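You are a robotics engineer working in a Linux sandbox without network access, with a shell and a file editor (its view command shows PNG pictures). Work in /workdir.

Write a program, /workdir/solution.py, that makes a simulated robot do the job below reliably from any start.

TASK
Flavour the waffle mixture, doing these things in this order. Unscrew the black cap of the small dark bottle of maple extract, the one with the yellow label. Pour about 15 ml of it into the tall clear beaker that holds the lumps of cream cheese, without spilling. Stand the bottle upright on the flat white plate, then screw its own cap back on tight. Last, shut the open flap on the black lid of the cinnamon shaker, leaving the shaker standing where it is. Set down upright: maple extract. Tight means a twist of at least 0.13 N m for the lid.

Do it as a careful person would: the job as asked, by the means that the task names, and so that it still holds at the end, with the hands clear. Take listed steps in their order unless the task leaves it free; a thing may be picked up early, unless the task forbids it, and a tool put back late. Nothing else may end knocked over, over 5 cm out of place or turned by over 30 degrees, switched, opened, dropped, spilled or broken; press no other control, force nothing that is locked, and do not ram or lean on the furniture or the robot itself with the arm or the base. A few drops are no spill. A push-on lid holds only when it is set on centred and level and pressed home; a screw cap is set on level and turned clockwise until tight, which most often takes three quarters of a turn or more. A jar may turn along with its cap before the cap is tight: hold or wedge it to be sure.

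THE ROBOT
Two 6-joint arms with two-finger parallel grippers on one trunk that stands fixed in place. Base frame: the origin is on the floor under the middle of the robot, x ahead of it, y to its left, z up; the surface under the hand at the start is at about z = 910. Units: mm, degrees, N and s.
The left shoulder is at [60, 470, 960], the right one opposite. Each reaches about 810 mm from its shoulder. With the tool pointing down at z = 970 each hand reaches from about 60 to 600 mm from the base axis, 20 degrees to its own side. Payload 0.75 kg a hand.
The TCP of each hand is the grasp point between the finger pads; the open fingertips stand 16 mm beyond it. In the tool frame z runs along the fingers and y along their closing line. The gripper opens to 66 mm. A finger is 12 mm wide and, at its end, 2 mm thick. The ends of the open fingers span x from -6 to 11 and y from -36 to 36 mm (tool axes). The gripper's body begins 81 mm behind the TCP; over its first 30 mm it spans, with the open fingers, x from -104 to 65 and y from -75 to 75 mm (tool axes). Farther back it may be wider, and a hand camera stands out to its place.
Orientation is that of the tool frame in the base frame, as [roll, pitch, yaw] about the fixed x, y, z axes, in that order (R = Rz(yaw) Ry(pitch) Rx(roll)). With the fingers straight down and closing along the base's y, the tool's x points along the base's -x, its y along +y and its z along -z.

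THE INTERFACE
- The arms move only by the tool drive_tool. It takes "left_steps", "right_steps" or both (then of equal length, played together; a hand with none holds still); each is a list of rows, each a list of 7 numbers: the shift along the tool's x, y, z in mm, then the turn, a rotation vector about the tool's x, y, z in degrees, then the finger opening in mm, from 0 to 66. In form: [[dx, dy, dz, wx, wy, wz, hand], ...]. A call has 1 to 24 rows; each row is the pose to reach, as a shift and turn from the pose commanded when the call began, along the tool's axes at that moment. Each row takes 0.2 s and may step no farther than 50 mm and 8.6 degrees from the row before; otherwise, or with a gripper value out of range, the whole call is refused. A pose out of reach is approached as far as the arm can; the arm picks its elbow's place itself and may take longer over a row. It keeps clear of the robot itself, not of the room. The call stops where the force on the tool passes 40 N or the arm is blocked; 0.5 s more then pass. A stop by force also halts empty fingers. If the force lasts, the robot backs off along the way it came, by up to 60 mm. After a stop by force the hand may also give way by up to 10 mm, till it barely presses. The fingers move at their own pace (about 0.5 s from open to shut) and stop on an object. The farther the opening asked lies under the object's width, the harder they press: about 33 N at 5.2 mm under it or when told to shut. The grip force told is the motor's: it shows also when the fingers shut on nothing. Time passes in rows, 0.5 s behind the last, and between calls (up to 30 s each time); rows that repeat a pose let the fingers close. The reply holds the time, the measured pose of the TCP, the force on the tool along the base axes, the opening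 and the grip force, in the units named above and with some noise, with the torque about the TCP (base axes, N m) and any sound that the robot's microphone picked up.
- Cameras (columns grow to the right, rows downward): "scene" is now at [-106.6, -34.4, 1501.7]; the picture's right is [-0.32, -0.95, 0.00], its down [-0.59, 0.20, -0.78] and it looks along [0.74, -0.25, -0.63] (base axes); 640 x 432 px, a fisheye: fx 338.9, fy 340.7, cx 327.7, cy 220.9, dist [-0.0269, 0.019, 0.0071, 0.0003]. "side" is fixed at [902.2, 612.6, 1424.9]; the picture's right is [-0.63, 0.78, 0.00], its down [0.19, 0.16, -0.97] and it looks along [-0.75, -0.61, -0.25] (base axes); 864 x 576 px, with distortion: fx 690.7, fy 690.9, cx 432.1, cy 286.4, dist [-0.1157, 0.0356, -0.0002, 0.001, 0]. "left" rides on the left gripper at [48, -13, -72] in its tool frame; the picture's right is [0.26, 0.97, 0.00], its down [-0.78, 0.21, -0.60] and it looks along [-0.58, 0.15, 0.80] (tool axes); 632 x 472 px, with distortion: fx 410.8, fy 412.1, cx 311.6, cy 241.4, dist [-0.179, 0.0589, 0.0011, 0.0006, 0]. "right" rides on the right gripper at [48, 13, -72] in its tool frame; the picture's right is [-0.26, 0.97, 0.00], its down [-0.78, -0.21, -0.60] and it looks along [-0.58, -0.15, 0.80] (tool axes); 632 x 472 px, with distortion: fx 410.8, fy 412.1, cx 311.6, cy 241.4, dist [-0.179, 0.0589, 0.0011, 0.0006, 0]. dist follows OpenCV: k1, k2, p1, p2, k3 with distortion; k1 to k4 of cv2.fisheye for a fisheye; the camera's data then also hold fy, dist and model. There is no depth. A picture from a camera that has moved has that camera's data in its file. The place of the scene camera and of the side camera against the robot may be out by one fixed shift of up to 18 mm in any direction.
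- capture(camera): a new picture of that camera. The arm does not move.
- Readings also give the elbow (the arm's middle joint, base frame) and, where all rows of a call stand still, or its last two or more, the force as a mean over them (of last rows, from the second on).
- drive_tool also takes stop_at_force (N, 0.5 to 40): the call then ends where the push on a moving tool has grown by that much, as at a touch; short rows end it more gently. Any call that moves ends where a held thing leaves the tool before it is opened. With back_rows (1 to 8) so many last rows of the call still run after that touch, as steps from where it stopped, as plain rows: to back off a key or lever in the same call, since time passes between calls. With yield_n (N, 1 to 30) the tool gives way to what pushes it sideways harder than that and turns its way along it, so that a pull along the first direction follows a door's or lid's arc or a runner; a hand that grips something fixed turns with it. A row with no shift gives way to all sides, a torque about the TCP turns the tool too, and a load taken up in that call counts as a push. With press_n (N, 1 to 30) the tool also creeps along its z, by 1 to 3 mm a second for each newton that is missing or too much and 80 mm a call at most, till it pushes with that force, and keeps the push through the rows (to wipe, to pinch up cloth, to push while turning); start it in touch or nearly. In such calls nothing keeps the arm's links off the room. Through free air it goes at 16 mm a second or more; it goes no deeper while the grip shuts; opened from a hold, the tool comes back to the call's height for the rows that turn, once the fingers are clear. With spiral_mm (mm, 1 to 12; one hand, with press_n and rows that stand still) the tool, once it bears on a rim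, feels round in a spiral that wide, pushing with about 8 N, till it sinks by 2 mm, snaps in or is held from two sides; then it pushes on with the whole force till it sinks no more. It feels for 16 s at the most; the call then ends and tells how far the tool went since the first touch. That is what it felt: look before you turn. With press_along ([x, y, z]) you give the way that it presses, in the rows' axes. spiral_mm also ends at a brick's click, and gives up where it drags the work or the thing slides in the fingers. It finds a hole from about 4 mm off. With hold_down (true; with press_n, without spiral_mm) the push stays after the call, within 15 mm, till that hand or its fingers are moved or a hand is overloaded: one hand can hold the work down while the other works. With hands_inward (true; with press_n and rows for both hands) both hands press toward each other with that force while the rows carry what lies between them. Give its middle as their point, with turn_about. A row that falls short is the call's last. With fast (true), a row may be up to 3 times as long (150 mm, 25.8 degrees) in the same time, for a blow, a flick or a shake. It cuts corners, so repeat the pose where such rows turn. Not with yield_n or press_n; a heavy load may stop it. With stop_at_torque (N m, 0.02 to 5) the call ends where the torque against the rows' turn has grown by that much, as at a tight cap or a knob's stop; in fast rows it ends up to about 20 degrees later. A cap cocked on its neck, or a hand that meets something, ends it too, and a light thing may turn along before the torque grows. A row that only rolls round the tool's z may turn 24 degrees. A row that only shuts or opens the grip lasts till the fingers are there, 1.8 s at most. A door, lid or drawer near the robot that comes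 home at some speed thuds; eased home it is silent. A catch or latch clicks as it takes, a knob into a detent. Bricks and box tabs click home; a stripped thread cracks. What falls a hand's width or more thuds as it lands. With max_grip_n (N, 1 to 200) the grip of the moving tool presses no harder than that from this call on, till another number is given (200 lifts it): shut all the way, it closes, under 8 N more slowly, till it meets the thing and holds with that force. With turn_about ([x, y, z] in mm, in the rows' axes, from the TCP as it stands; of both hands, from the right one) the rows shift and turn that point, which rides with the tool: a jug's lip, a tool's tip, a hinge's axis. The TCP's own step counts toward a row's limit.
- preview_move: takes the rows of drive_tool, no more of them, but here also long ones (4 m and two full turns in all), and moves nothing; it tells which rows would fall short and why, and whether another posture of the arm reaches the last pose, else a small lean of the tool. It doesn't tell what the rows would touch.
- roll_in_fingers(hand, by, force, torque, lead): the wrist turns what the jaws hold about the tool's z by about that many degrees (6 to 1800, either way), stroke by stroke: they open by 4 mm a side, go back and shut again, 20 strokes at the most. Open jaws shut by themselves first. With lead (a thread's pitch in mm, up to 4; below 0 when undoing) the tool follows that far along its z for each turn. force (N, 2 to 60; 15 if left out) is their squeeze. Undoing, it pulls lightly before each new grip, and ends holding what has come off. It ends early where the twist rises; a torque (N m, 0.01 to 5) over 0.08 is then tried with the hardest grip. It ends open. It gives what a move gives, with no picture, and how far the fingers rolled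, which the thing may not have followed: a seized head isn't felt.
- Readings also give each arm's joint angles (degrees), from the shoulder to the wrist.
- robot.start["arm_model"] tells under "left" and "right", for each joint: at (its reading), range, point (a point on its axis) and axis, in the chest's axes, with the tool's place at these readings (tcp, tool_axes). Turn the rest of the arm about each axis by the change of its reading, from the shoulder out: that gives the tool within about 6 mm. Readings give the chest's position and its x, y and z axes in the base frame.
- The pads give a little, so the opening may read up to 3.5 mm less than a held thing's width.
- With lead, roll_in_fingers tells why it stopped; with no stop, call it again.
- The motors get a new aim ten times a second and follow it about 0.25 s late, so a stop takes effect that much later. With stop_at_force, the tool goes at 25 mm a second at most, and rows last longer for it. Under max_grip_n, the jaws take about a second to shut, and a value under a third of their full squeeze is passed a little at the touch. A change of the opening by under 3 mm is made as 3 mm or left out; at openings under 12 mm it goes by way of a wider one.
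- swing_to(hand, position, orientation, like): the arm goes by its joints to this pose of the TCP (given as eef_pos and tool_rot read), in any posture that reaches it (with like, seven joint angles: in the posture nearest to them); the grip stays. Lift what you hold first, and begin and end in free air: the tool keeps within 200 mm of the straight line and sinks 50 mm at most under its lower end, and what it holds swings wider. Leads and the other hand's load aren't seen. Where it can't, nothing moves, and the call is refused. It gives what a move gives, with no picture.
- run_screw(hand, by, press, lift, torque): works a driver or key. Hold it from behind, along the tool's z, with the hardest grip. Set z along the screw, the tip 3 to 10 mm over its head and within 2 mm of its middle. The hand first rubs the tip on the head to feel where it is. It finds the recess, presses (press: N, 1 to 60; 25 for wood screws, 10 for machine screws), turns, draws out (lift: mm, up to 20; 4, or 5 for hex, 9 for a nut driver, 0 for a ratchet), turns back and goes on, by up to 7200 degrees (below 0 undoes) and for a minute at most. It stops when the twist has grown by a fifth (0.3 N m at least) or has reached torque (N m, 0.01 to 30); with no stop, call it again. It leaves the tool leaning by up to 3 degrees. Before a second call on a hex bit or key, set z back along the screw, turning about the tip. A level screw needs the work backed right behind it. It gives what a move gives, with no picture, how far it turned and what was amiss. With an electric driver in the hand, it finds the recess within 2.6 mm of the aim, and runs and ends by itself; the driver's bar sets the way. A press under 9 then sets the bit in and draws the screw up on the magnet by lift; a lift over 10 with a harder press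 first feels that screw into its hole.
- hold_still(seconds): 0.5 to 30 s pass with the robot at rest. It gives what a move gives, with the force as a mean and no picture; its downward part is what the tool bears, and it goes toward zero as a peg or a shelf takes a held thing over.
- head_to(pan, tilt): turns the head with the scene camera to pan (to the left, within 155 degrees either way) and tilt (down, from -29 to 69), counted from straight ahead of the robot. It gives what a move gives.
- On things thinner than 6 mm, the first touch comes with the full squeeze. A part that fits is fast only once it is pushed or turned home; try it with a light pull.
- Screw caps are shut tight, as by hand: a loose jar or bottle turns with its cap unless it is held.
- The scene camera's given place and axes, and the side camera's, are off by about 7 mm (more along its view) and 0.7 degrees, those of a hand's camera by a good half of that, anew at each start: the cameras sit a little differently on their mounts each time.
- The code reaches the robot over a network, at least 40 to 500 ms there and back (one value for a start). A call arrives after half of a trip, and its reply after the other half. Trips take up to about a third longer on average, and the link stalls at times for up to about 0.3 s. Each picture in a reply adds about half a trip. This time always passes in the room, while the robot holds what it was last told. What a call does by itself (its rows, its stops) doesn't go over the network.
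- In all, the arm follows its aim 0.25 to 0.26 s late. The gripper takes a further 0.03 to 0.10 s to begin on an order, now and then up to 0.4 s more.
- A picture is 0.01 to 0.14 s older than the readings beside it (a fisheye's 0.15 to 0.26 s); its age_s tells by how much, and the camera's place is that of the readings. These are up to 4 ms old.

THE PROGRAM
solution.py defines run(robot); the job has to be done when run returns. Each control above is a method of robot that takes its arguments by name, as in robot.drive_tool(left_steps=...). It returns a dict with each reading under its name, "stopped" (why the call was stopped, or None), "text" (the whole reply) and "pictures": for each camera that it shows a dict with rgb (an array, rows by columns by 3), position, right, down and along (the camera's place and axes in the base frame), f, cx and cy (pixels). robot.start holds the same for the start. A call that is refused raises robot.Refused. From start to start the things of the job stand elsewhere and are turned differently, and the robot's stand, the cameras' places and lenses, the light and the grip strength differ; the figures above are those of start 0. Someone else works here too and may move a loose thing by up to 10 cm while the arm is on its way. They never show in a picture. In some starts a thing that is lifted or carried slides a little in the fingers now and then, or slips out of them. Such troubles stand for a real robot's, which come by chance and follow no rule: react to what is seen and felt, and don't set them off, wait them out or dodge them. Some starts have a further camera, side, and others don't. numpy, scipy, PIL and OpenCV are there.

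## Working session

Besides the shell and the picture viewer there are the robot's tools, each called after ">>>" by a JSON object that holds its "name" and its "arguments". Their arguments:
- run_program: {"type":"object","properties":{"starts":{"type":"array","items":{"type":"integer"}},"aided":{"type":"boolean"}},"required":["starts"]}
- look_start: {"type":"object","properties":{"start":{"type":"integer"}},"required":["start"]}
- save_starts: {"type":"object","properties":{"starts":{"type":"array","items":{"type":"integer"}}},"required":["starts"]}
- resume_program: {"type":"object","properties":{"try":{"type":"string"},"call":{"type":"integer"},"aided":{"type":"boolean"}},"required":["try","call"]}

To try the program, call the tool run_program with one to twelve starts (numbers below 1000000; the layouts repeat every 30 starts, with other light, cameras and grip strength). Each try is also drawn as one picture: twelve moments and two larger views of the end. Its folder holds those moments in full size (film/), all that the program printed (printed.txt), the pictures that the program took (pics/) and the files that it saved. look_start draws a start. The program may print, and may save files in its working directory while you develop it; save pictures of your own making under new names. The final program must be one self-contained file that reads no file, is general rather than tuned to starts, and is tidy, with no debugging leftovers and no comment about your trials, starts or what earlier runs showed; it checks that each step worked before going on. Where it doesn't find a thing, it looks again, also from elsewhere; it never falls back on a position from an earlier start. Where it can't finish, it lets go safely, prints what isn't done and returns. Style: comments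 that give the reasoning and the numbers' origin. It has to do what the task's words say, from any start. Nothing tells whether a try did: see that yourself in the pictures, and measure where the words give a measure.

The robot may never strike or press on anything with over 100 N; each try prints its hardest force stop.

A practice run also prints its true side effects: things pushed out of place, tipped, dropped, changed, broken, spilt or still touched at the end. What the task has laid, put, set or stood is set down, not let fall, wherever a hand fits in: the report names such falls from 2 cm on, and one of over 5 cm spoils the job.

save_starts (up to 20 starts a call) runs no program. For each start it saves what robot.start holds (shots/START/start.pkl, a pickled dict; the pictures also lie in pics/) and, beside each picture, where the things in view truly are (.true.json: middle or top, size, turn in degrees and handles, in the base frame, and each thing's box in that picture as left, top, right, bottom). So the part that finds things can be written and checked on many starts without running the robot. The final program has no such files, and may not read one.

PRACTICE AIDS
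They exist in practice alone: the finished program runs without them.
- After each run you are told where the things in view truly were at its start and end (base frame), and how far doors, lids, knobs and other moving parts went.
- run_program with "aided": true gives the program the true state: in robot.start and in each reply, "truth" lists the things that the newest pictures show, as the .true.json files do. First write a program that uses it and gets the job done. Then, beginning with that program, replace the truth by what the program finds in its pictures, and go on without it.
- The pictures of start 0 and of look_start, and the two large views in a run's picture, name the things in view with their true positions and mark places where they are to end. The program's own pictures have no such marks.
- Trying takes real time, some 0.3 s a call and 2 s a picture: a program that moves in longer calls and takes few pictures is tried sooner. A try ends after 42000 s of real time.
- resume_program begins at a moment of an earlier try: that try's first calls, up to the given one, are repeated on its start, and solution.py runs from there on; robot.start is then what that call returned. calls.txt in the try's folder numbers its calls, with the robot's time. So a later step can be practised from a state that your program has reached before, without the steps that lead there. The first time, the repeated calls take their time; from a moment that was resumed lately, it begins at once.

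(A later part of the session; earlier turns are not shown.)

```bash
cd /workdir && cat src/d_job.py
```

```text
# --------------------------------------------------------------------------------------- job

# Each thing with the least score that it has in the scene camera's pictures.
THINGS = {"bottle": (CAPPED, 0.35), "beaker": (BEAKER, 0.35), "plate": (PLATE, 0.45), "shaker": (SHAKER, 0.45)}
HEAD = (-8.0, 47.0)  # pan and tilt that take in all that the arms can reach
CAP_WIDTH, NECK_WIDTH = 23.0, 17.5
# TCP over the bottle's foot, to hold cap or neck as deep as the shoulder lets the fingertips go.
TOP_GRIP, NECK_GRIP = 90.0, 91.5
BODY_GRIP = 30.0  # the same for the left hand, which has to leave room for the right one
# The hands meet between the shoulders and short of the counter, where nothing can be in the way.
STATION = np.array([110.0, -40.0, 1085.0])
CARRY = 1090.0  # TCP height at which a hanging bottle clears what lies on the counter
# What lies about on the counter, as one vast cylinder: its side is the nearest that the edge comes.
CLUTTER = (9200.0, 0.0, 9000.0, COUNTER + 55)
WOUND, UNWOUND = 165.0, -165.0  # the right wrist's roll at either end of a stroke
WRIST_DOWN, WRIST_UP = np.array([0, 0, 0, 0, 45, 0]), np.array([0, 0, 0, 0, -45, 0])
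# The left TCP from the rim's middle while it pours. The mouth, 61 mm from the TCP, and the bottle's
# shoulder, which might drip, are then over the opening, and the bottle stays 8 mm off the spout.
POUR_SIDE, POUR_HEIGHT, HOVER = 72.0, 42.0, 75.0
CAP_GRIP = 19.0  # TCP over the counter to pick the cap up, which leaves 3 mm under the fingertips
PRESS = 32.0  # as hard as the stop at 40 N allows, with the joints' friction in the reading
FINGERTIP = np.array([1.0, 0.0, 16.0])
READY_ROLL = 35.0  # with the hand's pitch a tilt of 45 degrees; a full bottle runs from about 65


class Job:
    def __init__(self, robot):
        self.link = Link(robot)
        self.left, self.right = Arm(self.link, "left"), Arm(self.link, "right")
        self.home = {arm: arm.order for arm in (self.left, self.right)}
        self.seen = {}  # where the scene camera last saw each thing's foot
        self.bias = np.zeros(3)  # from there to where the right hand finds it
        self.spot = None  # a bare place on the counter
        self.hanging = self.held = None  # the load of the right and of the left hand, in its tool's axes
        self.cap = self.stood = None  # where the cap and the open bottle were set down
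        self.cap_error = 0.0  # by how much the camera misjudges the cap's depth in the fingers
        self.station = None  # both arms' joints as the cap came off

    # ---- finding things

    def place(self, name):
        return self.seen[name] + self.bias

    def sight(self, view, name):
        shape, least = THINGS[name]

        def allowed(feet):
            """Within the arms' reach; this leaves out the white bowl and the bottles by the wall."""
            by_right_hand = np.linalg.norm((feet - self.right.shoulder)[:, :2], axis=1) < 640
            ahead = np.linalg.norm(feet[:, :2], axis=1) < 760
            return (feet[:, 0] > 200) & (by_right_hand | (ahead & (name != "plate")))

        found = view.find(shape, [450, -180, COUNTER], 680, lean=0.5, rise=0, allowed=allowed)
        if found.score > least:
            self.seen[name] = at_height(found.foot, COUNTER)
        return found.score > least

    def survey(self, *needed):
        """Look for all things; for those needed, again with the head turned if they don't show."""
        view = self.link.look("scene")
        missing = [name for name in THINGS if not self.sight(view, name) and name in needed]
        for pan, tilt in ((0, 0), (20, 5), (-20, -8)) if missing else ():
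            self.link.call("head_to", pan=HEAD[0] + pan, tilt=HEAD[1] + tilt)
            self.link.call("hold_still", seconds=0.5)
            other = self.link.look("scene")
            missing = [name for name in missing if not self.sight(other, name)]
        if missing:
            raise Trouble(f"cannot find the {missing[0]}")
        return view

    def tall_things(self):
        return [(*self.place("beaker")[:2], BEAKER_RADIUS, COUNTER + BEAKER_HEIGHT),
                (*self.place("shaker")[:2], SHAKER_RADIUS, COUNTER + SHAKER_HEIGHT + FLAP_LENGTH)]

    def travel(self, arm, tcp, axes, near=None, also=(), **how):
        arm.travel(arm.needed(tcp, axes, near), [CLUTTER, *self.tall_things(), *also], **how)

    def go_home(self, arm, also=()):
        arm.travel(self.home[arm], [CLUTTER, *self.tall_things(), *also])

    def bare_spot(self, view):
        """The place in easy reach of the right hand with the most plain, pale counter round it.
        The spot chosen before stays while it has room for the open fingers."""
        x, y = np.meshgrid(np.arange(150, 700, 4.0), np.arange(-850, -50, 4.0))
        grid = np.stack([x, y, np.full_like(x, COUNTER)], -1)
        light = np.nan_to_num(view.at(view.light, grid - self.bias))
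        plain = (light > 0.5) & (cv2.morphologyEx(light, cv2.MORPH_GRADIENT, np.ones((3, 3))) < 0.07)
        room = 4 * cv2.distanceTransform(np.pad(plain, 1).astype(np.uint8), cv2.DIST_L2, 5)[1:-1, 1:-1]
        # The rolling gripper sweeps 128 mm; it has to miss the beaker and a bottle on the plate.
        for name, berth in (("plate", 130), ("beaker", 170), ("shaker", 140)):
            room = np.minimum(room, np.linalg.norm(grid - self.place(name), axis=-1) - berth)
        if self.spot is None or room.flat[np.argmin(np.linalg.norm(grid - self.spot, axis=-1))] < 35:
            reach = np.linalg.norm((grid - self.right.shoulder)[..., :2], axis=-1)
            remote = np.abs(reach - 380) + 0.3 * np.linalg.norm(grid - self.place("plate"), axis=-1)
            worth = np.where((reach > 320) & (reach < 485), np.minimum(room, 80) - 0.05 * remote, 0)
            if worth.max() < 20:
                raise Trouble("no bare place on the counter")
            self.spot = grid.reshape(-1, 3)[np.argmax(worth)]
        return self.spot

    # ---- the bottle in the right hand

    def down(self, point, roll=0.0):
        return aim(self.right.azimuth(point), 90, roll)

    def grasp_poses(self, foot, axes):
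        """Two poses to look from, on the camera's side, the grasp, and the lift. The middle of the
        pads, 8 mm beyond the TCP, meets the same height however the tool is pitched."""
        grasp = foot + UP * (TOP_GRIP - 8) - 8 * axes[:, 2]
        lifted = at_height(grasp + 30 * unit(flat(self.right.shoulder - foot)), CARRY)
        return [grasp + axes @ [30, 0, -95], grasp + axes @ [10, 0, -45], grasp, lifted]

    def choose_grasp(self, foot):
        """Straight down if it can be; else pitched and turned as little as reach and room ask."""
        arm, options = self.right, []
        ways = ([(90, 0, roll) for roll in range(-135, 136, 45)]
                + [(pitch, swerve, 0) for pitch in (75, 60, 45) for swerve in range(-60, 61, 15)])
        for pitch, swerve, roll in ways:
            axes = aim(arm.azimuth(foot) + swerve, pitch, roll)
            postures = [arm.posture(tcp, axes, self.home[arm]) for tcp in self.grasp_poses(foot, axes)]
            if all(joints is not None and joints[2] > 36 and joints[4] > 15 for joints in postures):
                room = arm.clearance(np.array(postures), self.tall_things()).min()
                awkward = (90 - pitch) / 5 + (abs(swerve) + abs(roll) / 3) / 15
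                options.append((min(room, 35) - awkward, room, axes))
        _, room, axes = max(options, key=lambda option: option[0], default=(0, 0, None))
        if room < 5:
            raise Trouble("no room or reach to take the bottle")
        return axes

    def close_in(self):
        """Bring the open fingers round the cap, looking before each step; None if it is lost."""
        arm = self.right
        for _ in range(4):
            foot = self.place("bottle")
            axes = self.choose_grasp(foot)
            self.travel(arm, self.grasp_poses(foot, axes)[0], axes, self.home[arm],
                        [(*foot[:2], BOTTLE_RADIUS, COUNTER + CAPPED_HEIGHT)])
            in_sight = self.sight(self.link.look("scene"), "bottle")
            if norm(self.place("bottle") - foot) > 15:
                continue
            found = arm.look().find(CAPPED, foot, 50, rise=20)
            if found.score < 0.15:
                return None
            found = arm.plumb(found)
            if in_sight:  # both cameras saw it at once, so their difference holds for all things
                self.bias = flat(found.foot - self.seen["bottle"])
            self.seen["bottle"] = at_height(found.foot, COUNTER) - self.bias
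            if norm(flat(found.foot - foot)) < 15:
                break
        else:
            return None
        for step, within in ((1, 3), (2, 1.5), (2, 1.5)):
            tcp = self.grasp_poses(found.foot, axes)[step]
            if norm(tcp - arm.tcp) < 2.5:
                break
            arm.go(tcp, axes, within, speed=80)
            found = arm.look().find(CAPPED, found.foot, 12)
            if found.score < 0.15:
                return None
            found = arm.plumb(found)
        if in_sight and norm(flat(found.foot - self.place("bottle"))) < 20:
            self.bias = flat(found.foot - self.seen["bottle"])
        return found

    def see_bottle(self, shape, bottle, standing):
        """The bottle between the open right fingers, within 20 mm of where it is thought to be."""
        for _ in range(2):
            found = self.right.look().find(shape, bottle.foot, 20, bottle.axis, lean=5, rise=18)
            if found.score > 0.2:
                return self.right.plumb(found) if standing else found
        raise Trouble("the bottle is not between the right hand's fingers")

    def centre_on(self, shape, bottle, grip, standing=False):
        """Bring the TCP onto the bottle's axis, so far over its foot, and the tool in line with it."""
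        arm = self.right
        for moves_left in (3, 2, 1, 0):
            bottle = self.see_bottle(shape, bottle, standing)
            seen = arm.in_hand(bottle)
            miss = seen.point(grip)
            if not moves_left or (norm(miss[:2]) < 1.7 and abs(miss[2]) < 2.5 and norm(seen.axis[:2]) < 0.035):
                return bottle
            arm.descend(bottle.point(grip), between(arm.axes[:, 2], -bottle.axis) @ arm.axes, within=1.2, speed=40)

    def pick_bottle(self):
        arm = self.right
        self.survey("bottle")
        found = self.close_in()
        if not found:
            return False
        arm.set_fingers(0)
        arm.check_hold(CAP_WIDTH)
        self.hang(found)
        away = unit(flat(found.foot - self.place("beaker")))
        arm.go(arm.tcp + 20 * UP + 5 * away, arm.axes, within=10, speed=50)
        arm.check_hold(CAP_WIDTH)
        arm.go(self.grasp_poses(at_height(found.foot, COUNTER), arm.axes)[3], arm.axes, within=10, speed=80)
        return True

    def start_over(self):
        """Open the right hand and take it out of the scene camera's way."""
        arm = self.right
        arm.set_fingers(OPEN)
        if arm.tcp[2] < COUNTER + CAPPED_HEIGHT + 40:
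            arm.go(arm.tcp + arm.axes @ [10, 0, -45], arm.axes, within=10)
        self.go_home(arm)

    def hang(self, bottle):
        self.hanging = self.right.in_hand(bottle)
        self.right.load = [(*self.hanging.point(height), 24) for height in (18, 48)]

    def hang_cap(self, below):
        self.hanging, self.right.load = Found(below * UP, -UP, 1.0), [(0, 0, 8, 14)]

    def set_down(self, spot, look_again):
        """Stand what the right hand holds on a spot, which look_again() tells anew from above it."""
        arm = self.right

        def pose(height):
            axes = self.down(spot) @ between(self.hanging.axis, -UP)
            return spot + UP * height - axes @ self.hanging.foot, axes

        for _ in range(4):
            height = next((h for h in range(90, 40, -10) if arm.posture(*pose(h)) is not None), 40)
            self.travel(arm, *pose(height), speed=120)
            spot, before = look_again(), spot
            if norm(spot - before) < 30:
                break
        else:
            raise Trouble("the place to set down on keeps changing")
        # The hand is truly up to 12 mm lower than it reads, and the load may have slid down.
        arm.go(*pose(28), speed=80)
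        if not arm.lower(48):
            raise Trouble("found no ground to set down on")
        stood = arm.in_room(self.hanging).foot
        arm.set_fingers(arm.gap + 14)
        return stood

    def set_aside(self):
        return self.set_down(self.spot, lambda: self.bare_spot(self.survey()))

    def withdraw(self, distance=45.0):
        arm = self.right
        arm.go(arm.tcp - distance * arm.axes[:, 2], arm.axes, within=10, speed=80)
        arm.set_fingers(OPEN)

    def fetch_bottle(self):
        """Unscrewing is a roll of the wrist, so the cap has to be held from straight above.
        A bottle that allows only a slanted grip is first moved to a better place."""
        self.link.call("head_to", pan=HEAD[0], tilt=HEAD[1])
        self.link.call("hold_still", seconds=0.5)
        self.bare_spot(self.survey(*THINGS))
        for _ in range(8):
            try:
                if not self.pick_bottle():
                    self.start_over()
                elif self.right.axes[2, 2] > -0.99:
                    self.set_aside()
                    self.withdraw(80)
                else:
                    self.travel(self.right, STATION, self.down(STATION, WOUND), speed=120)
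                    return self.right.check_hold(CAP_WIDTH)
            except Slipped:
                self.start_over()
        raise Trouble("cannot get hold of the bottle")

    # ---- two hands at the station

    def hand_to_left(self):
        left, right = self.left, self.right
        bottle = right.in_room(self.hanging)
        axes = aim(left.azimuth(STATION), 0)
        # The wrist bends up for a level hand so near the shoulder. The arm turns first, folded.
        ready = left.needed(bottle.point(BODY_GRIP) - 100 * axes[:, 2], axes, WRIST_UP)
        left.travel(np.r_[ready[0], self.home[left][1:]], [CLUTTER, *self.tall_things()])
        left.swing(ready)
        for back, reach in ((50, 35), (0, 12), (0, 8)):
            bottle = left.look().find(LABELLED, bottle.foot, reach, bottle.axis, lean=4, rise=reach)
            if bottle.score < 0.2:
                raise Trouble("the left hand cannot see the bottle")
            level = between(UP, bottle.axis) @ axes
            left.go(bottle.point(BODY_GRIP) - back * level[:, 2], level, within=4 if back else 2, speed=80)
        left.set_fingers(0)
        if not left.holds(2 * BOTTLE_RADIUS):
            raise Trouble("the left hand has missed the bottle")
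        self.held = Found(np.array([BODY_GRIP, 0, 0]), np.array([-1.0, 0, 0]), 1.0)
        left.load = [(-height, 0, 0, 22) for height in (-12, 15, 42)]

    def unscrew(self):
        left, right = self.left, self.right
        right.set_fingers(OPEN)  # the bottle may have slid, and a grip off the roll's axis would wrench it
        self.centre_on(CAPPED, right.in_room(self.hanging), TOP_GRIP)
        right.set_fingers(0)
        for _ in range(4):
            right.shift(2 * UP, UNWOUND - right.order[5], turn=50)
            self.station = {arm: arm.joints for arm in (left, right)}
            # A cap that is off lets the hands part; one still on its thread takes the bottle along.
            apart, order = right.tcp[2] - left.tcp[2], right.order
            right.go(right.tcp + 22 * UP, right.axes, within=30, speed=30)
            if right.tcp[2] - left.tcp[2] > apart + 13 and right.holds(CAP_WIDTH):
                self.hang_cap(16)
                return left.check_hold(2 * BOTTLE_RADIUS)
            right.drive(order, speed=30)
            right.set_fingers(CAP_WIDTH + 15)
            right.roll_to(WOUND)
            right.set_fingers(0)
        raise Trouble("the cap does not come off")

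    def park_cap(self):
        self.right.go(self.right.tcp + 30 * UP, self.right.axes, within=10)
        self.cap = at_height(self.set_aside(), COUNTER)
        self.withdraw(90)

    def open_bottle(self):
        self.fetch_bottle()
        self.hand_to_left()
        self.unscrew()
        self.park_cap()
```

```bash
cd /workdir && cat src/e_pour.py src/f_cap.py src/g_flap.py src/h_run.py
```

```text
    # ---- pouring

    def pour_pose(self, rim, height):
        """The left hand beside a rim, where rolling it tips the bottle's mouth over the opening."""
        left = self.left
        azimuth = left.azimuth(rim + POUR_SIDE * heading(left.azimuth(rim) + 90))
        beside = rim + POUR_SIDE * heading(azimuth + 90) - 6 * heading(azimuth)
        for pitch in (30, 25, 20):  # steeper keeps the gripper's body higher; flatter reaches farther
            if left.posture(beside + UP * HOVER + 30 * heading(azimuth), aim(azimuth, pitch), WRIST_DOWN) is not None:
                break
        return beside + UP * height, aim(azimuth, pitch)

    def line_up(self):
        """Bring the bottle over the rim. Each arm is up to 20 mm wrong about its own place, so the
        right hand's camera measures from bottle to beaker in one picture. Gives that camera's close
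        view of the beaker's floor with the beaker, or None if the beaker is not where it was."""
        left, right = self.left, self.right
        self.survey("beaker")
        foot = self.place("beaker")
        tcp, axes = self.pour_pose(foot + UP * BEAKER_HEIGHT, HOVER)
        self.travel(left, tcp, axes, WRIST_DOWN, speed=120)
        axes = axes @ matrix(UP * READY_ROLL)
        left.go(tcp, axes, within=10)
        self.survey()
        if norm(self.place("beaker") - foot) > 20:
            return None
        azimuth = right.azimuth(foot)
        # The camera sits to one side, so this much aside it has the beaker between the fingers.
        aside = 1.6 * right.eye[1] * heading(azimuth + 90)
        self.travel(right, at_height(foot - 200 * heading(azimuth) + aside, 1075), aim(azimuth, 48), self.home[right])
        for reach in (50, 15, 15, 15, 15, 15, 15):
            view, believed = right.look(), left.in_room(self.held)
            beaker = view.find(BEAKER, foot, reach, lean=2, rise=20)
            bottle = view.find(LABELLED, believed.foot, 45, believed.axis, lean=5, rise=30)
            if beaker.score < 0.4 or bottle.score < 0.25:
                return None
            foot = beaker.foot
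            miss = self.pour_pose(beaker.point(BEAKER_HEIGHT), POUR_HEIGHT)[0] - bottle.point(BODY_GRIP)
            if norm(flat(miss)) < 6 and abs(miss[2]) < 4:
                break
            left.go(left.tcp + (flat(miss) if norm(flat(miss)) > 15 else miss), axes, within=2.5, speed=60)
        else:
            return None
        right.go(at_height(foot - 155 * heading(azimuth) + aside, COUNTER + 65), aim(azimuth, 52), within=8)
        self.link.call("hold_still", seconds=1)  # later pictures are compared with this one
        view = right.look()
        beaker = view.find(BEAKER, foot, 15, lean=2, rise=15)
        return (view, beaker) if beaker.score > 0.4 and norm(flat(beaker.foot - foot)) < 12 else None

    def tilt(self):
        return math.degrees(math.acos(self.left.in_room(self.held).axis[2]))

    def tip(self, degrees):
        if not self.left.drive(self.left.order + self.left.rolled(degrees), turn=20, rest=2):
            raise Trouble("the left hand was stopped while it poured")

    def dose(self, view, beaker):
        """Tip the bottle bit by bit while the extract gathers under the cheese. How full the bottle
        is only decides when it begins to run. 15 ml stand 4 mm deep, too little to read against the
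        cheese; but the pool closes over the floor, 66 mm wide, at about 13 ml, and a step gives 2."""
        wall = np.array([ring(34, height, range(-65, 66)) for height in np.arange(10, 34, 0.25)])
        wall = beaker.foot + wall @ view.frame(beaker.foot, beaker.axis)
        empty = view.at(view.light, wall)
        in_sight = np.isfinite(empty).all(0)
        if in_sight.mean() < 0.5:
            raise Trouble("cannot see the beaker's floor")

        def dark_band():
            """All along the front wall, how many mm have turned dark."""
            now = self.right.look()
            return 0.25 * (now.at(now.light, wall) < 0.55 * empty).sum(0)[in_sight]

        self.tip(20)
        while (band := dark_band()).mean() < 0.3:
            if self.tilt() > 110:
                raise Trouble("nothing has reached the beaker")
            self.tip(3)
        onset = self.tilt()
        # The floor closes 6 to 9 degrees after the first drops; 12 would be 20 ml at the least.
        while np.percentile(band, 10) < 3 and self.tilt() < onset + 11:
            self.tip(2 if self.tilt() < onset + 3 and band.mean() < 2 else 1.2)
            band = dark_band()
        self.tip(1.2)
        return dark_band

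    def pour(self):
        left, right = self.left, self.right
        left.go(left.tcp + 110 * UP, left.axes, within=10, speed=100)
        for _ in range(4):
            if sight := self.line_up():
                break
            left.go(at_height(left.tcp, COUNTER + BEAKER_HEIGHT + HOVER), left.axes, within=10, speed=60)
            self.go_home(right)
        else:
            raise Trouble("cannot line the bottle up with the beaker")
        ready = left.order
        try:
            dark_band = self.dose(*sight)
            self.link.call("hold_still", seconds=0.5)
        finally:
            left.drive(ready)
            left.go(left.tcp + UP * (HOVER - POUR_HEIGHT), left.axes @ matrix(UP * -READY_ROLL), within=10, speed=60)
        if np.percentile(dark_band(), 25) < 3:
            raise Trouble("too little has reached the beaker")

    # ---- back to the right hand and onto the plate

    def hand_back(self):
        """Both arms return to the postures in which the cap came off; their errors are then the
        same, and only a slip of the bottle since has to be made up for."""
        left, right = self.left, self.right
        self.go_home(right)
        tcp, axes = left.forward(self.station[left])[:2]
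        mouth = tcp + axes @ self.held_at_first.point(BOTTLE_HEIGHT)
        self.travel(left, tcp + 110 * UP, axes, WRIST_UP, speed=120)
        for _ in range(3):
            self.look_at_held()
            level = between(left.axes @ self.held.axis, axes @ self.held_at_first.axis) @ left.axes
            left.go(mouth - level @ self.held.point(BOTTLE_HEIGHT), level, within=2, speed=80)
            neck, down = right.forward(self.station[right])[:2]
            # The cap had risen by 2 mm, and the pads' middle lies 2 mm along the tool's x.
            neck = (neck + left.in_room(self.held).point(BOTTLE_HEIGHT) - mouth
                    + UP * (NECK_GRIP - self.grip_height - 2) - 2 * down[:, 0])
            self.travel(right, neck + 65 * UP, down, self.station[right], [(*neck[:2], 40, neck[2])])
            right.go(neck, down, within=1.5, speed=60)
            right.set_fingers(0)
            if right.holds(NECK_WIDTH):
                break
            self.withdraw(65)
        else:
            raise Trouble("the right hand cannot take the bottle back")
        self.hang(right.in_room(Found(np.array([2, 0, NECK_GRIP]), -UP, 1.0)))
        self.release_left()

    def release_left(self):
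        left = self.left
        left.set_fingers(OPEN)
        left.go(left.tcp - 100 * left.axes[:, 2], left.axes, within=10, speed=80)
        left.swing(np.r_[left.joints[0], self.home[left][1:]])
        self.go_home(left)

    def plate_spot(self, foot):
        """The plate's middle; if that is at the end of the hand's reach, a nearer part of its floor."""
        inward = flat(self.right.shoulder - foot)
        return at_height(foot + unit(inward) * np.clip(norm(inward) - 490, 0, 25), COUNTER + PLATE_FLOOR)

    def look_at_plate(self):
        self.survey("plate")
        foot = self.place("plate")
        if norm(flat(foot - self.right.tcp)) < 60:
            rim = self.right.look().find(PLATE_RIM, foot, 30, lean=1, rise=10)
            foot = rim.foot if rim.score > 0.35 else foot
        return self.plate_spot(foot)

    def stand_on_plate(self):
        self.hand_back()
        self.stood = self.set_down(self.plate_spot(self.place("plate")), self.look_at_plate)
        self.withdraw(50)

    # ---- the cap goes back on

    def seek(self, name, shape, near, height, roll, also):
        """Find a thing from above with the right hand's camera, all round if it has been moved."""
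        arm = self.right
        for reach, turn in ((25, roll), (130, 0), (130, 120), (130, -120)):
            axes = self.down(near, turn)
            rise = next((h for h in range(60, 0, -10) if reach > 25
                         and arm.posture(near + UP * (height + h), axes) is not None), 0)
            self.travel(arm, near + UP * (height + rise), axes, also=also, speed=120)
            found = arm.look().find(shape, near, reach, lean=2, rise=12)
            if found.score > 0.2:
                return found
        raise Trouble(f"cannot find the {name} again")

    def bottle_in_way(self):
        return [(*self.stood[:2], BOTTLE_RADIUS, self.stood[2] + CAPPED_HEIGHT)]

    def cap_depth(self):
        """How far the held cap's rim seems to be beyond the TCP. The line of sight to its top is
        surer than the distance, so it is cut with the tool's axis."""
        arm = self.right
        cap = arm.in_room(self.hanging)
        cap = arm.in_hand(arm.look().find(CAP_TOP, cap.foot - 4 * UP, 3, cap.axis, lean=2, rise=10))
        if cap.score < 0.25:
            return self.hanging.foot[2] + self.cap_error
        sight = cap.point(CAP_HEIGHT) - arm.eye
        return arm.eye[2] - sight[2] * (arm.eye[:2] @ sight[:2]) / (sight[:2] @ sight[:2]) + CAP_HEIGHT

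    def pick_cap(self):
        """Two grips, a quarter turn apart, slide the cap onto the axis that the wrist rolls about."""
        arm = self.right
        for _ in range(4):
            cap = self.seek("cap", CAP, self.cap, 90, 0, self.bottle_in_way())
            self.cap = at_height(cap.foot, self.cap[2])
            if norm(flat(cap.foot - arm.tcp)) > 25:
                continue
            axes = self.down(cap.foot)
            arm.go(cap.foot + 45 * UP, axes, within=2, speed=80)
            cap = arm.look().find(CAP, cap.foot, 10, lean=1, rise=6)
            if cap.score < 0.3:
                continue
            arm.descend(cap.foot + UP * CAP_GRIP, axes, within=1.5, speed=40)
            arm.set_fingers(0)
            if arm.holds(CAP_WIDTH):
                arm.set_fingers(CAP_WIDTH + 10)
                arm.roll_to(arm.order[5] - 90)
                arm.set_fingers(0)
            if arm.holds(CAP_WIDTH):
                self.hang_cap(arm.tcp[2] - cap.foot[2])
                self.cap_error = self.cap_depth() - self.hanging.foot[2]
                with contextlib.suppress(Slipped):
                    arm.go(arm.tcp + 20 * UP, arm.axes, within=10, speed=50)
                    arm.go(arm.tcp + 50 * UP, arm.axes, within=10, speed=80)
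                    return arm.check_hold(CAP_WIDTH)
            arm.set_fingers(OPEN)
        raise Trouble("cannot pick the cap up")

    def find_mouth(self):
        """With the cap hovering over it, and the wrist rolled as it will be to set the cap on, since
        the hand sags toward its heavy side. Also notes whether the cap has slid in the fingers."""
        arm, height = self.right, BOTTLE_HEIGHT + CAP_HEIGHT + 25
        for _ in range(5):
            bottle = self.seek("bottle", UNCAPPED, self.stood, height, UNWOUND, self.bottle_in_way())
            lean, bottle = norm(bottle.axis[:2]), arm.plumb(bottle)
            self.stood = at_height(bottle.foot, self.stood[2])
            if norm(flat(bottle.foot - arm.tcp)) < 5 and lean < 0.03:
                break
        arm.check_hold(CAP_WIDTH)
        self.hang_cap(self.cap_depth() - self.cap_error)
        return bottle.point(BOTTLE_HEIGHT)

    def set_cap_on(self):
        """The cap has little over a millimetre of play. Where it lands on the lip, it is lifted and
        tried beside; it is on when it has sunk over the neck, which it does by 12 mm."""
        arm = self.right
        for start in (0, 45, 90, 135):
            mouth = self.find_mouth()
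            axes, depth = self.down(mouth, UNWOUND), self.hanging.foot[2]
            for nudge in [0 * UP] + [1.6 * heading(start + angle) for angle in (0, 180, 90, 270)]:
                landing = arm.needed(mouth + nudge + depth * UP, axes)
                arm.go(*arm.on_arc(landing, 16), within=3, speed=40)
                arm.sink_to(mouth[2] + depth + 6)
                over = max(arm.tcp[2] - depth - mouth[2], 4)
                arm.trim(*arm.on_arc(landing, over), 0.6)
                arm.lower(over + 16, by_shoulder=True)
                if mouth[2] + depth - arm.tcp[2] > 6:
                    return arm.set_fingers(OPEN)
            arm.go(*arm.on_arc(landing, 25), within=5, speed=40)
        raise Trouble("the cap does not go onto the neck")

    def screw_stroke(self, force):
        """Turn clockwise while pressing down, then let go. Tells whether the twist was 0.11 N m or
        more over 160 degrees; a cap that still runs on its thread takes 0.05 at most."""
        arm = self.right
        resting, twists, tight = arm.order, [], False
        for _ in range(3):
            arm.bear_down(force)
        while arm.order[5] < WOUND - 1 and not tight:
            if arm.bear_down(force, min(40, WOUND - arm.order[5])):
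                twists.append(arm.read("wrist_torque")[2])
            tight = len(twists) > 3 and np.mean(twists[-4:]) > 0.11
        arm.drive(np.r_[resting[:5], arm.joints[5]], speed=40)
        arm.set_fingers(OPEN)
        return tight

    def screw_tight(self):
        """The left hand seldom reaches the plate. Pressed onto it with 30 N, the bottle slips only
        at about 0.2 N m, so a cap that takes it along is tight. The first stroke is a light one."""
        arm = self.right
        for force in (12, PRESS, PRESS, PRESS, PRESS):
            arm.roll_to(UNWOUND)
            for _ in range(3):
                bottle = self.see_capped()
                if norm(bottle.point(TOP_GRIP) - arm.tcp) < 2 and arm.axes[2, 2] < -0.9995:
                    break
                arm.go(bottle.point(TOP_GRIP), self.down(bottle.foot, UNWOUND), within=1.5, speed=40)
            arm.set_fingers(0)
            if self.screw_stroke(force) and force == PRESS:
                return
        raise Trouble("the cap does not tighten")

    def see_capped(self):
        bottle = self.right.look().find(CAPPED, self.stood, 25)
        if bottle.score < 0.2:
            raise Trouble("the capped bottle does not stand where it should")
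        bottle = self.right.plumb(bottle)
        self.stood = bottle.foot
        return bottle

    def cap_bottle(self):
        self.pick_cap()
        self.set_cap_on()
        self.screw_tight()
        self.withdraw(45)
        self.see_capped()
        self.go_home(self.right, self.bottle_in_way())

    # ---- the shaker

    def look_at_lid(self):
        """The lid's middle, the way to its open half, and the tool's axes. Pitched, and rolled to
        have its camera on top, the hand looks straight down and reaches farthest."""
        arm = self.left
        for _ in range(4):
            self.survey("shaker")
            lid = self.place("shaker") + UP * SHAKER_HEIGHT
            azimuth = arm.azimuth(lid)
            axes = next((axes for axes in (aim(azimuth, pitch, -165) for pitch in (55, 45))
                         if arm.posture(lid + 90 * UP + 50 * heading(azimuth), axes) is not None), aim(azimuth, 35, -165))
            for height, reach in ((90, 60), (55, 15)):
                self.travel(arm, lid + height * UP - axes @ FINGERTIP, axes, self.home[arm])
                view = arm.look()
                found = view.find(LID, lid, reach, lean=2, rise=reach / 3 + 5)
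                lid = found.foot
                if found.score < 0.3:
                    break
            else:
                # The open half is a brown sieve; the rest is black.
                angles = np.arange(0, 360, 10)
                r, g, _ = view.at(view.rgb, lid + np.array([ring(radius, -2, angles) for radius in range(10, 25, 2)])).T
                brown = np.nan_to_num(r - g).mean(1) @ [heading(angle) for angle in angles]
                return lid, unit(brown), axes
            self.go_home(arm)
        raise Trouble("the left hand cannot see the shaker")

    def shut_flap(self):
        """The flap is hinged across the lid's middle. The shut fingers come down behind it, fold it
        over and press near its edge, which is still over the shaker's foot, till it clicks."""
        arm = self.left
        for edge in (19, 22, 16):
            lid, forward, axes = self.look_at_lid()
            arm.set_fingers(0)
            for ahead, height in ((-25, 50), (-25, 24), (edge, 22)):
                arm.go(lid + ahead * forward + UP * height - axes @ FINGERTIP, axes, within=2.5, speed=50)
            self.link.heard.clear()
            arm.lower(32)
            for force in (10, 18, 26, 32, 32):
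                if "click" in self.link.heard or not arm.bear_down(force):
                    break
            arm.go(lid + edge * forward + UP * 60 - axes @ FINGERTIP, axes, within=10, speed=60)
            arm.set_fingers(OPEN)
            if "click" in self.link.heard:
                return self.go_home(arm)
        raise Trouble("the flap does not click shut")

    # ---- giving up

    def let_go(self):
        """Set down on the bare spot whatever is held, and take both hands clear."""
        left, right = self.left, self.right
        if left.joints[4] < 0 and self.held_at_first is None:  # at the station, with the cap still on
            right.set_fingers(0)
            self.release_left()
        for last_load in (False, True):
            if right.load and right.gap > NECK_WIDTH / 2:
                self.set_aside()
            self.start_over()
            if last_load or not left.load or left.gap < NECK_WIDTH / 2:
                break
            self.hand_back()
        self.go_home(left)


def run(robot):
    job = Job(robot)
    steps = [("unscrew the cap", job.open_bottle), ("pour 15 ml into the beaker", job.pour),
             ("stand the bottle on the plate", job.stand_on_plate), ("screw the cap on tight", job.cap_bottle),
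             ("shut the shaker's flap", job.shut_flap)]
    for number, (name, step) in enumerate(steps):
        try:
            step()
        except (Trouble, robot.Refused) as trouble:
            print(f"Not done: {name}: {trouble}.")
            if step == job.pour:  # the bottle is best put away and shut all the same
                continue
            for name, _ in steps[number + 1:]:
                print(f"Not done: {name}.")
            try:
                job.let_go()
            except (Trouble, robot.Refused) as trouble:
                print(f"The hands stay as they are, rather than drop anything: {trouble}.")
            return
```

```bash
cd /workdir && cat dev/build.py dev/hooks.py dev/x4.py dev/sum.py dev/x3.py dev/mont.py dev/ov.py dev/calls.py
```

```text
# usage: build.py step,step,... [run:step to resume after] [extra.py]
import sys,glob,base64,pickle
src=''.join(open(f).read() for f in sorted(glob.glob('/workdir/src/[a-z]_*.py')))
if len(sys.argv)<2: open('/workdir/solution.py','w').write(src); print('final',src.count('\n')); sys.exit()
state=''; extra=''; verbose=False; watch=False
for a in sys.argv[2:]:
    if a.endswith('.py'): extra+=open(a).read()
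    elif a=='-v': verbose=True
    elif a=='-w': watch=True
    else:
        r,s=a.split(':'); f=glob.glob(f'/workdir/runs/{r}*/state_{s}.pkl')[0]; b=open(f,'rb').read(); state=base64.b64encode(b).decode(); print('resume',f.split('/')[3],'call',pickle.loads(b)['n'])
open('/workdir/solution.py','w').write(src+open('/workdir/dev/hooks.py').read()+f'\nVERBOSE={verbose}\nWATCH={watch}\nPLAN={sys.argv[1].split(",")!r}\nSTATE={state!r}\n'+extra)

# ======== development harness
import pickle, base64, time as _time, traceback
np.set_printoptions(precision=1,suppress=True,linewidth=200)
_LOG=open('log.txt','w'); _print=print
def print(*a,**k): _print(*a,file=_LOG,flush=True)
DEV=dict(n=0,truth={},pic=None)
_call=Link.call
def _c(self,name,**kw):
    r=_call(self,name,**kw); DEV['n']+=1
    if 'clock' in r: DEV['t']=r['clock']
    for t in r.get('truth',[]) or []: DEV['truth'][t['name']]=t
    if r.get('stopped'): print('   STOP',DEV['n'],r['stopped'])
    for l in r['text'].split('\n'):
        if (name!='capture' or 'heard' in l) and not l.startswith(('left_','right_','clock','chest','head ','stops so far','stopped in')) and l.strip() and 'joints allow' not in l: print('    >',DEV['n'],l[:200])
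    if name=='capture': DEV['pic']=(DEV['n'],kw['camera'])
    if 'clock' in r: CALLS.append((DEV['n'],name,{k:v for k,v in r.items() if k not in('pictures','text','truth')}))
    return r
CALLS=[]
Link.call=_c
SHAPES={id(v):k for k,v in list(globals().items()) if isinstance(v,Shape)}
FINDS=[]
_find=View.find
def _f(self,shape,centre,reach,*a,**k):
    f=_find(self,shape,centre,reach,*a,**k)
    FINDS.append((DEV['pic'],SHAPES.get(id(shape)),np.array(centre),f.foot,f.axis,f.score))
    if DEV['pic'][1]!='scene' or VERBOSE: print('   find',DEV['pic'],SHAPES.get(id(shape)),'%.2f'%f.score,f.foot,'d',f.foot-centre,'lean',f.axis[:2]*57.3)
    return f
View.find=_f
_al=Arm.look
def _al2(self):
    v=_al(self); LOOKS.append(dict(n=DEV['n'],side=self.side,pos=np.array(v.camera['position']),eye=v.eye,vaxes=v.axes,tcp=self.tcp,axes=self.axes,gap=self.gap,truth=dict(DEV['truth']))); return v
LOOKS=[]
Arm.look=_al2
def tru(*names):
    T=DEV['truth']; out=[]
    for n in names or ('maple extract bottle','lid'):
        if n in T: out.append('%s %s y%s t%s'%(n[:6],T[n]['centre'],T[n].get('yaw'),T[n].get('tilt')))
    if 'lid' in T and 'maple extract bottle' in T: out.append('rel %d'%((T['lid']['yaw']-T['maple extract bottle']['yaw']+180)%360-180))
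    return ' | '.join(out)
def show(a,tag=''): print('  ',tag,DEV['n'],a.side,a.tcp,'q',a.joints,'lead',a.order-a.joints,'gap',a.gap,'F',a.read('force'),'T',a.read('wrist_torque')[2])
_sf=Arm.set_fingers
def _s(self,o): _sf(self,o); show(self,'fingers %d'%o)
Arm.set_fingers=_s
_bd=Arm.bear_down
def _b(self,f,roll=0.):
    r=_bd(self,f,roll)
    if WATCH: self.link.look('scene')
    print('   bear',DEV['n'],f,'F',self.read('force'),'T',self.read('wrist_torque')[2],self.tcp,'q6 %.0f'%self.joints[5],'lean',self.axes[:2,2]*57.3,tru('maple extract bottle') if WATCH else ''); return r
Arm.bear_down=_b
_lo=Arm.lower
def _l(self,*a,**k):
    t=self.tcp
    if WATCH: self.link.look('scene'); print('      before',tru())
    r=_lo(self,*a,**k)
    if WATCH: self.link.look('scene')
    print('   lower',DEV['n'],r,t,'by',self.tcp-t,tru() if WATCH else ''); return r
Arm.lower=_l
def freeze(job):
    def enc(v):
        if isinstance(v,Arm): return ('@arm',v.side)
        if isinstance(v,Found): return ('@found',v.foot,v.axis,v.score)
        if isinstance(v,dict): return {enc(k):enc(x) for k,x in v.items()}
        return v
    return dict(job={k:enc(v) for k,v in job.__dict__.items() if k not in('link','left','right')},
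        arms={a.side:{k:enc(v) for k,v in a.__dict__.items() if k!='link'} for a in (job.left,job.right)},last={k:v for k,v in job.link.last.items() if k not in('pictures','truth')},n=DEV['n'])
def thaw(robot,st):
    job=Job.__new__(Job); job.link=Link(robot)
    if 'clock' not in robot.start: job.link.last=st['last']
    def dec(v):
        if isinstance(v,tuple) and len(v) and isinstance(v[0],str) and v[0]=='@arm': return getattr(job,v[1])
        if isinstance(v,tuple) and len(v) and isinstance(v[0],str) and v[0]=='@found': return Found(*v[1:])
        if isinstance(v,dict): return {dec(k):dec(x) for k,x in v.items()}
        return v
    for s,d in st['arms'].items():
        a=Arm.__new__(Arm); a.__dict__.update({k:dec(v) for k,v in d.items()}); a.link=job.link; setattr(job,s,a)
    job.__dict__.update({k:dec(v) for k,v in st['job'].items()}); DEV['n']=st['n']
    return job
def run(robot):
    job=thaw(robot,pickle.loads(base64.b64decode(STATE))) if STATE else Job(robot)
    try:
        for name in PLAN:
            t=_time.time()
            (getattr(job,name) if hasattr(job,name) else lambda: globals()[name](job))()
            print('==',name,'call',DEV['n'],'t',DEV.get('t'),'real %d'%(_time.time()-t),tru())
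            pickle.dump(freeze(job),open('state_%s.pkl'%name,'wb'))
    except Exception:
        print("FAIL",name,[(f.name,f.lineno) for f in traceback.extract_tb(__import__("sys").exc_info()[2])][1:],traceback.format_exc().split("\n")[-2]); _print(traceback.format_exc()[-80:]); show(job.left); show(job.right)
        for c in ('scene','left','right'): job.link.look(c)
    pickle.dump((CALLS,FINDS),open('log.pkl','wb')); pickle.dump(LOOKS,open('looks.pkl','wb'))
def finish(job):
    job.withdraw(45); job.see_capped(); job.go_home(job.right,job.bottle_in_way())
def capshot(job):
    a=job.right; v=a.look(); b=a.in_room(job.hanging); f=a.in_hand(v.find(CAP,b.foot-4*UP,5,lean=3,rise=10)); print('cap in hand',f.foot,f.axis*57.3,'believed',job.hanging.foot,tru())
def t(job): job.link.look('scene'); print(tru()); show(job.right)
def prep(job):
    job.link.call("head_to", pan=HEAD[0], tilt=HEAD[1]); job.link.call("hold_still", seconds=0.5); job.survey(*THINGS)
_ll=Job.look_at_lid
def _ll2(self):
    r=_ll(self); print('   lid',r[0],'forward %.0f'%bearing(r[1]),'pitch %.0f'%math.degrees(math.asin(-r[2][2,2])),[(k,t['centre']) for k,t in DEV['truth'].items() if 'flap' in k or 'shaker cap' in k]); return r
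Job.look_at_lid=_ll2
def relook(job): job.look_at_lid()

_hc=Job.hang_cap
def _hc2(self,b): _hc(self,b); print('   hang_cap %.1f'%b)
Job.hang_cap=_hc2
_hb=Job.hand_back
def _hb2(self): _hb(self); print('   handed back',DEV['n'],DEV['t'],self.right.tcp,tru())
Job.hand_back=_hb2
_tip=Job.tip
def _tip2(self,d): t=_time.time(); _tip(self,d); print('   tip',DEV['n'],'t',DEV['t'],'tilt %.1f'%self.tilt(),'real %d'%(_time.time()-t),tru('maple extract bottle'))
Job.tip=_tip2
_at=View.at
def _at2(self,im,P):
    r=_at(self,im,P)
    if P.shape==(96,131,3):
        if 'empty' not in DEV or DEV['empty'][0] is not P: DEV['empty']=(P,r)
        else:
            e=DEV['empty'][1]; b=.25*(r<.55*e).sum(0)[np.isfinite(e).all(0)]; print('      band',DEV['n'],np.percentile(b,[10,25,50,75]),'mean %.1f'%b.mean(),'seen %.2f'%np.isfinite(e).all(0).mean())
    return r
View.at=_at2

_sd=Job.set_down
def _sd2(self,*a):
    r=_sd(self,*a); print('   stood',r); return r
Job.set_down=_sd2
_mg=Job.mend_grip
def _mg2(self):
    b=self.right.tcp[2]-self.left.tcp[2]; r=_mg(self); print('   grip was %.1f now %.1f'%(b-r,self.right.tcp[2]-self.left.tcp[2]-r)); show(self.left); return r
Job.mend_grip=_mg2

_cd=Job.cap_depth
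def _cd2(self):
    r=_cd(self); print('   seen_depth %.1f'%r); return r
Job.cap_depth=_cd2
_sc=Job.set_cap_on
def _sc2(self):
    _sc(self); print('   seated depth %.1f'%(self.right.tcp[2]-996))
Job.set_cap_on=_sc2

def trace(job):
    c=Link.call
    def _t(self,name,**kw):
        r=c(self,name,**kw)
        if 'clock' in r: print('    ~',DEV['n'],'L',job.left.tcp,job.left.axes[:,0]*57.3,'R',job.right.tcp,job.right.gap,tru('maple extract bottle'))
        return r
    Link.call=_t
    s=Arm.set_fingers
    def _s(self,o):
        if o==0: self.link.look('right'); self.link.look('left')
        s(self,o)
    Arm.set_fingers=_s
# short summary of runs: sum.py first last
import sys,glob,re
for n in range(int(sys.argv[1]),int(sys.argv[-1])+1):
  for run in sorted(glob.glob(f'/workdir/runs/{n:03d}_start*')):
    try: L=open(run+'/log.txt').read().split('\n')
    except Exception: print(run,'no log'); continue
    out=[]
    for l in L:
        if 'STOP' in l or 'FAIL' in l or ('>' in l[:6] and 'stopped' not in l): out.append(l.strip()[:150])
        elif 'grip was' in l: out.append(l.strip())
        elif 'stood' in l: out.append('stood %.1f'%float(l.replace(']','').split()[-1]))
        elif 'seen_depth' in l: out.append('sd'+l.split()[-1])
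        elif 'seated' in l: out.append('true'+l.split()[-1])
        elif 'hang_cap' in l: out.append('hc'+l.split()[-1])
    low={}
    for l in L:
        m=re.match(r"\s+find \(\d+, '(\w+)'\) (\w+) ([\d.]+)",l)
        if m: low[m[2]]=min(low.get(m[2],9),float(m[3]))
    i=[k for k,l in enumerate(L) if l.startswith('== pick_cap')]; j=[k for k,l in enumerate(L) if l.startswith('== set_cap_on')]
    land=sum('lower' in l for l in L[i[0]:j[0]]) if i and j else None
    last=[l for l in L if l.startswith('==')]
    print(run.split('/')[-1],'|',' | '.join(out),'| landings',land,'| low',low,'|',last[-1][:40] if last else '')
def lineup(job):
    left=job.left
    job.held=left.in_hand(left.look().find(LABELLED,left.tcp+left.axes[:,0]*BODY_GRIP,10,-left.axes[:,0],lean=5))
    v,b=job.line_up(); job.beaker=b; print(tru('mixing beaker','maple extract bottle')); show(left); show(job.right)
def x3(job):
    left,right=job.left,job.right
    v=right.look(); b=job.beaker; print('ref',DEV['n'])
    H=np.arange(10,100,.25); P=np.array([ring(34,h,np.arange(-65,66,1.)) for h in H])@v.frame(b.foot,b.axis)+b.foot
    ref=v.at(v.light,P)
    def meas(tag):
        v=right.look(); d=v.at(v.light,P)<.55*ref; th=d[H<34].sum(0)*.25
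        print(tag,DEV['n'],'t',DEV['t'],'tilt %.1f'%job.tilt(),'specks %.3f'%d.mean(),np.percentile(th,[10,25,50,75]),'%.1f'%th.mean())
        return d.mean(),np.percentile(th,10)
    q=left.order; left.drive(q+left.rolled(17),turn=20); after=0
    for k in range(60):
        s,p=meas('step')
        after+=p>3 or after>0
        if after>AFTER: break
        left.drive(left.order+left.rolled(3 if s<.003 else 1.2),rest=2)
    left.drive(q,turn=40); meas('up'); job.link.call('hold_still',seconds=3); meas('settled'); print(tru())
def dump(job):
    left=job.left
    job.go_home(job.right)
    if left.tcp[0]>250:
        pass
        left.travel(left.needed(left.forward(job.station[left])[0]+UP*110,left.forward(job.station[left])[1],WRIST_UP),[CLUTTER,*job.tall_things()])
    left.drive(left.order+left.rolled(160),turn=40); job.link.call('hold_still',seconds=8)
AFTER=2
import sys; sys.path.insert(0,'/workdir/dev')
from tools import *
cam=sys.argv[2] if len(sys.argv)>2 else '*'
cols=int(sys.argv[3]) if len(sys.argv)>3 else 3
sc=float(sys.argv[4]) if len(sys.argv)>4 else .7
ims=[]
for spec in sys.argv[1].split(','):
    a=spec.split('s'); run=glob.glob(f'/workdir/runs/{int(a[0]):03d}_start'+(a[1] if len(a)>1 else '*'))[0]
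    fs=pics(run,cam)
    if len(sys.argv)>5: fs=eval('fs['+sys.argv[5]+']') if ':' in sys.argv[5] else [f for f in fs if int(os.path.basename(f).split('_')[0]) in eval('['+sys.argv[5]+']')]
    for f in fs:
        im=load(f)['rgb']; s=sc*632/im.shape[1]
        ims.append(label(cv2.resize(im,None,fx=s,fy=s,interpolation=cv2.INTER_AREA if s<1 else cv2.INTER_CUBIC),spec+' '+os.path.basename(f)[:-4]))
    print(run,len(fs))
montage(ims,cols,'/workdir/m1.png')
# ov.py spec,spec side SHAPE|- cols size [n range]
exec(open('/workdir/dev/fake.py').read())
ims=[]
for spec in sys.argv[1].split(','):
  for l,v,fs in looks(spec,sys.argv[2]):
    if len(sys.argv)>6 and not eval(sys.argv[6].replace('n',str(l['n']))): continue
    for f in fs:
        if sys.argv[3] in ('-',f[1]): ims.append(label(overlay(v,globals()[f[1]],Found(f[3],f[4],f[5]),int(sys.argv[5]),gamma=.7,pad=30),'          %s %d'%(spec,l['n'])))
montage(ims,int(sys.argv[4]),'/workdir/m1.png'); print(len(ims))
import sys,pickle,glob,numpy as np
np.set_printoptions(precision=1,suppress=True,linewidth=200)
A=sys.argv[1].split('s'); run=glob.glob(f'/workdir/runs/{int(A[0]):03d}_start'+(A[1] if len(A)>1 else '*'))[0]; a,b=int(sys.argv[2]),int(sys.argv[3]); s=sys.argv[4] if len(sys.argv)>4 else 'right'
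C,F=pickle.load(open(run+'/log.pkl','rb'))
for n,name,r in C:
    if a<=n<=b: print(n,name[:5],'%.1f'%r['clock'],np.array(r[s+'_eef_pos']),np.array(r[s+'_joint angles'])[[0,1,3,4,5,6]],'F',np.array(r[s+'_force']),'T',r[s+'_wrist_torque'][2],'gap',r[s+'_finger_gap'],'g',r[s+'_grip_force'])
```

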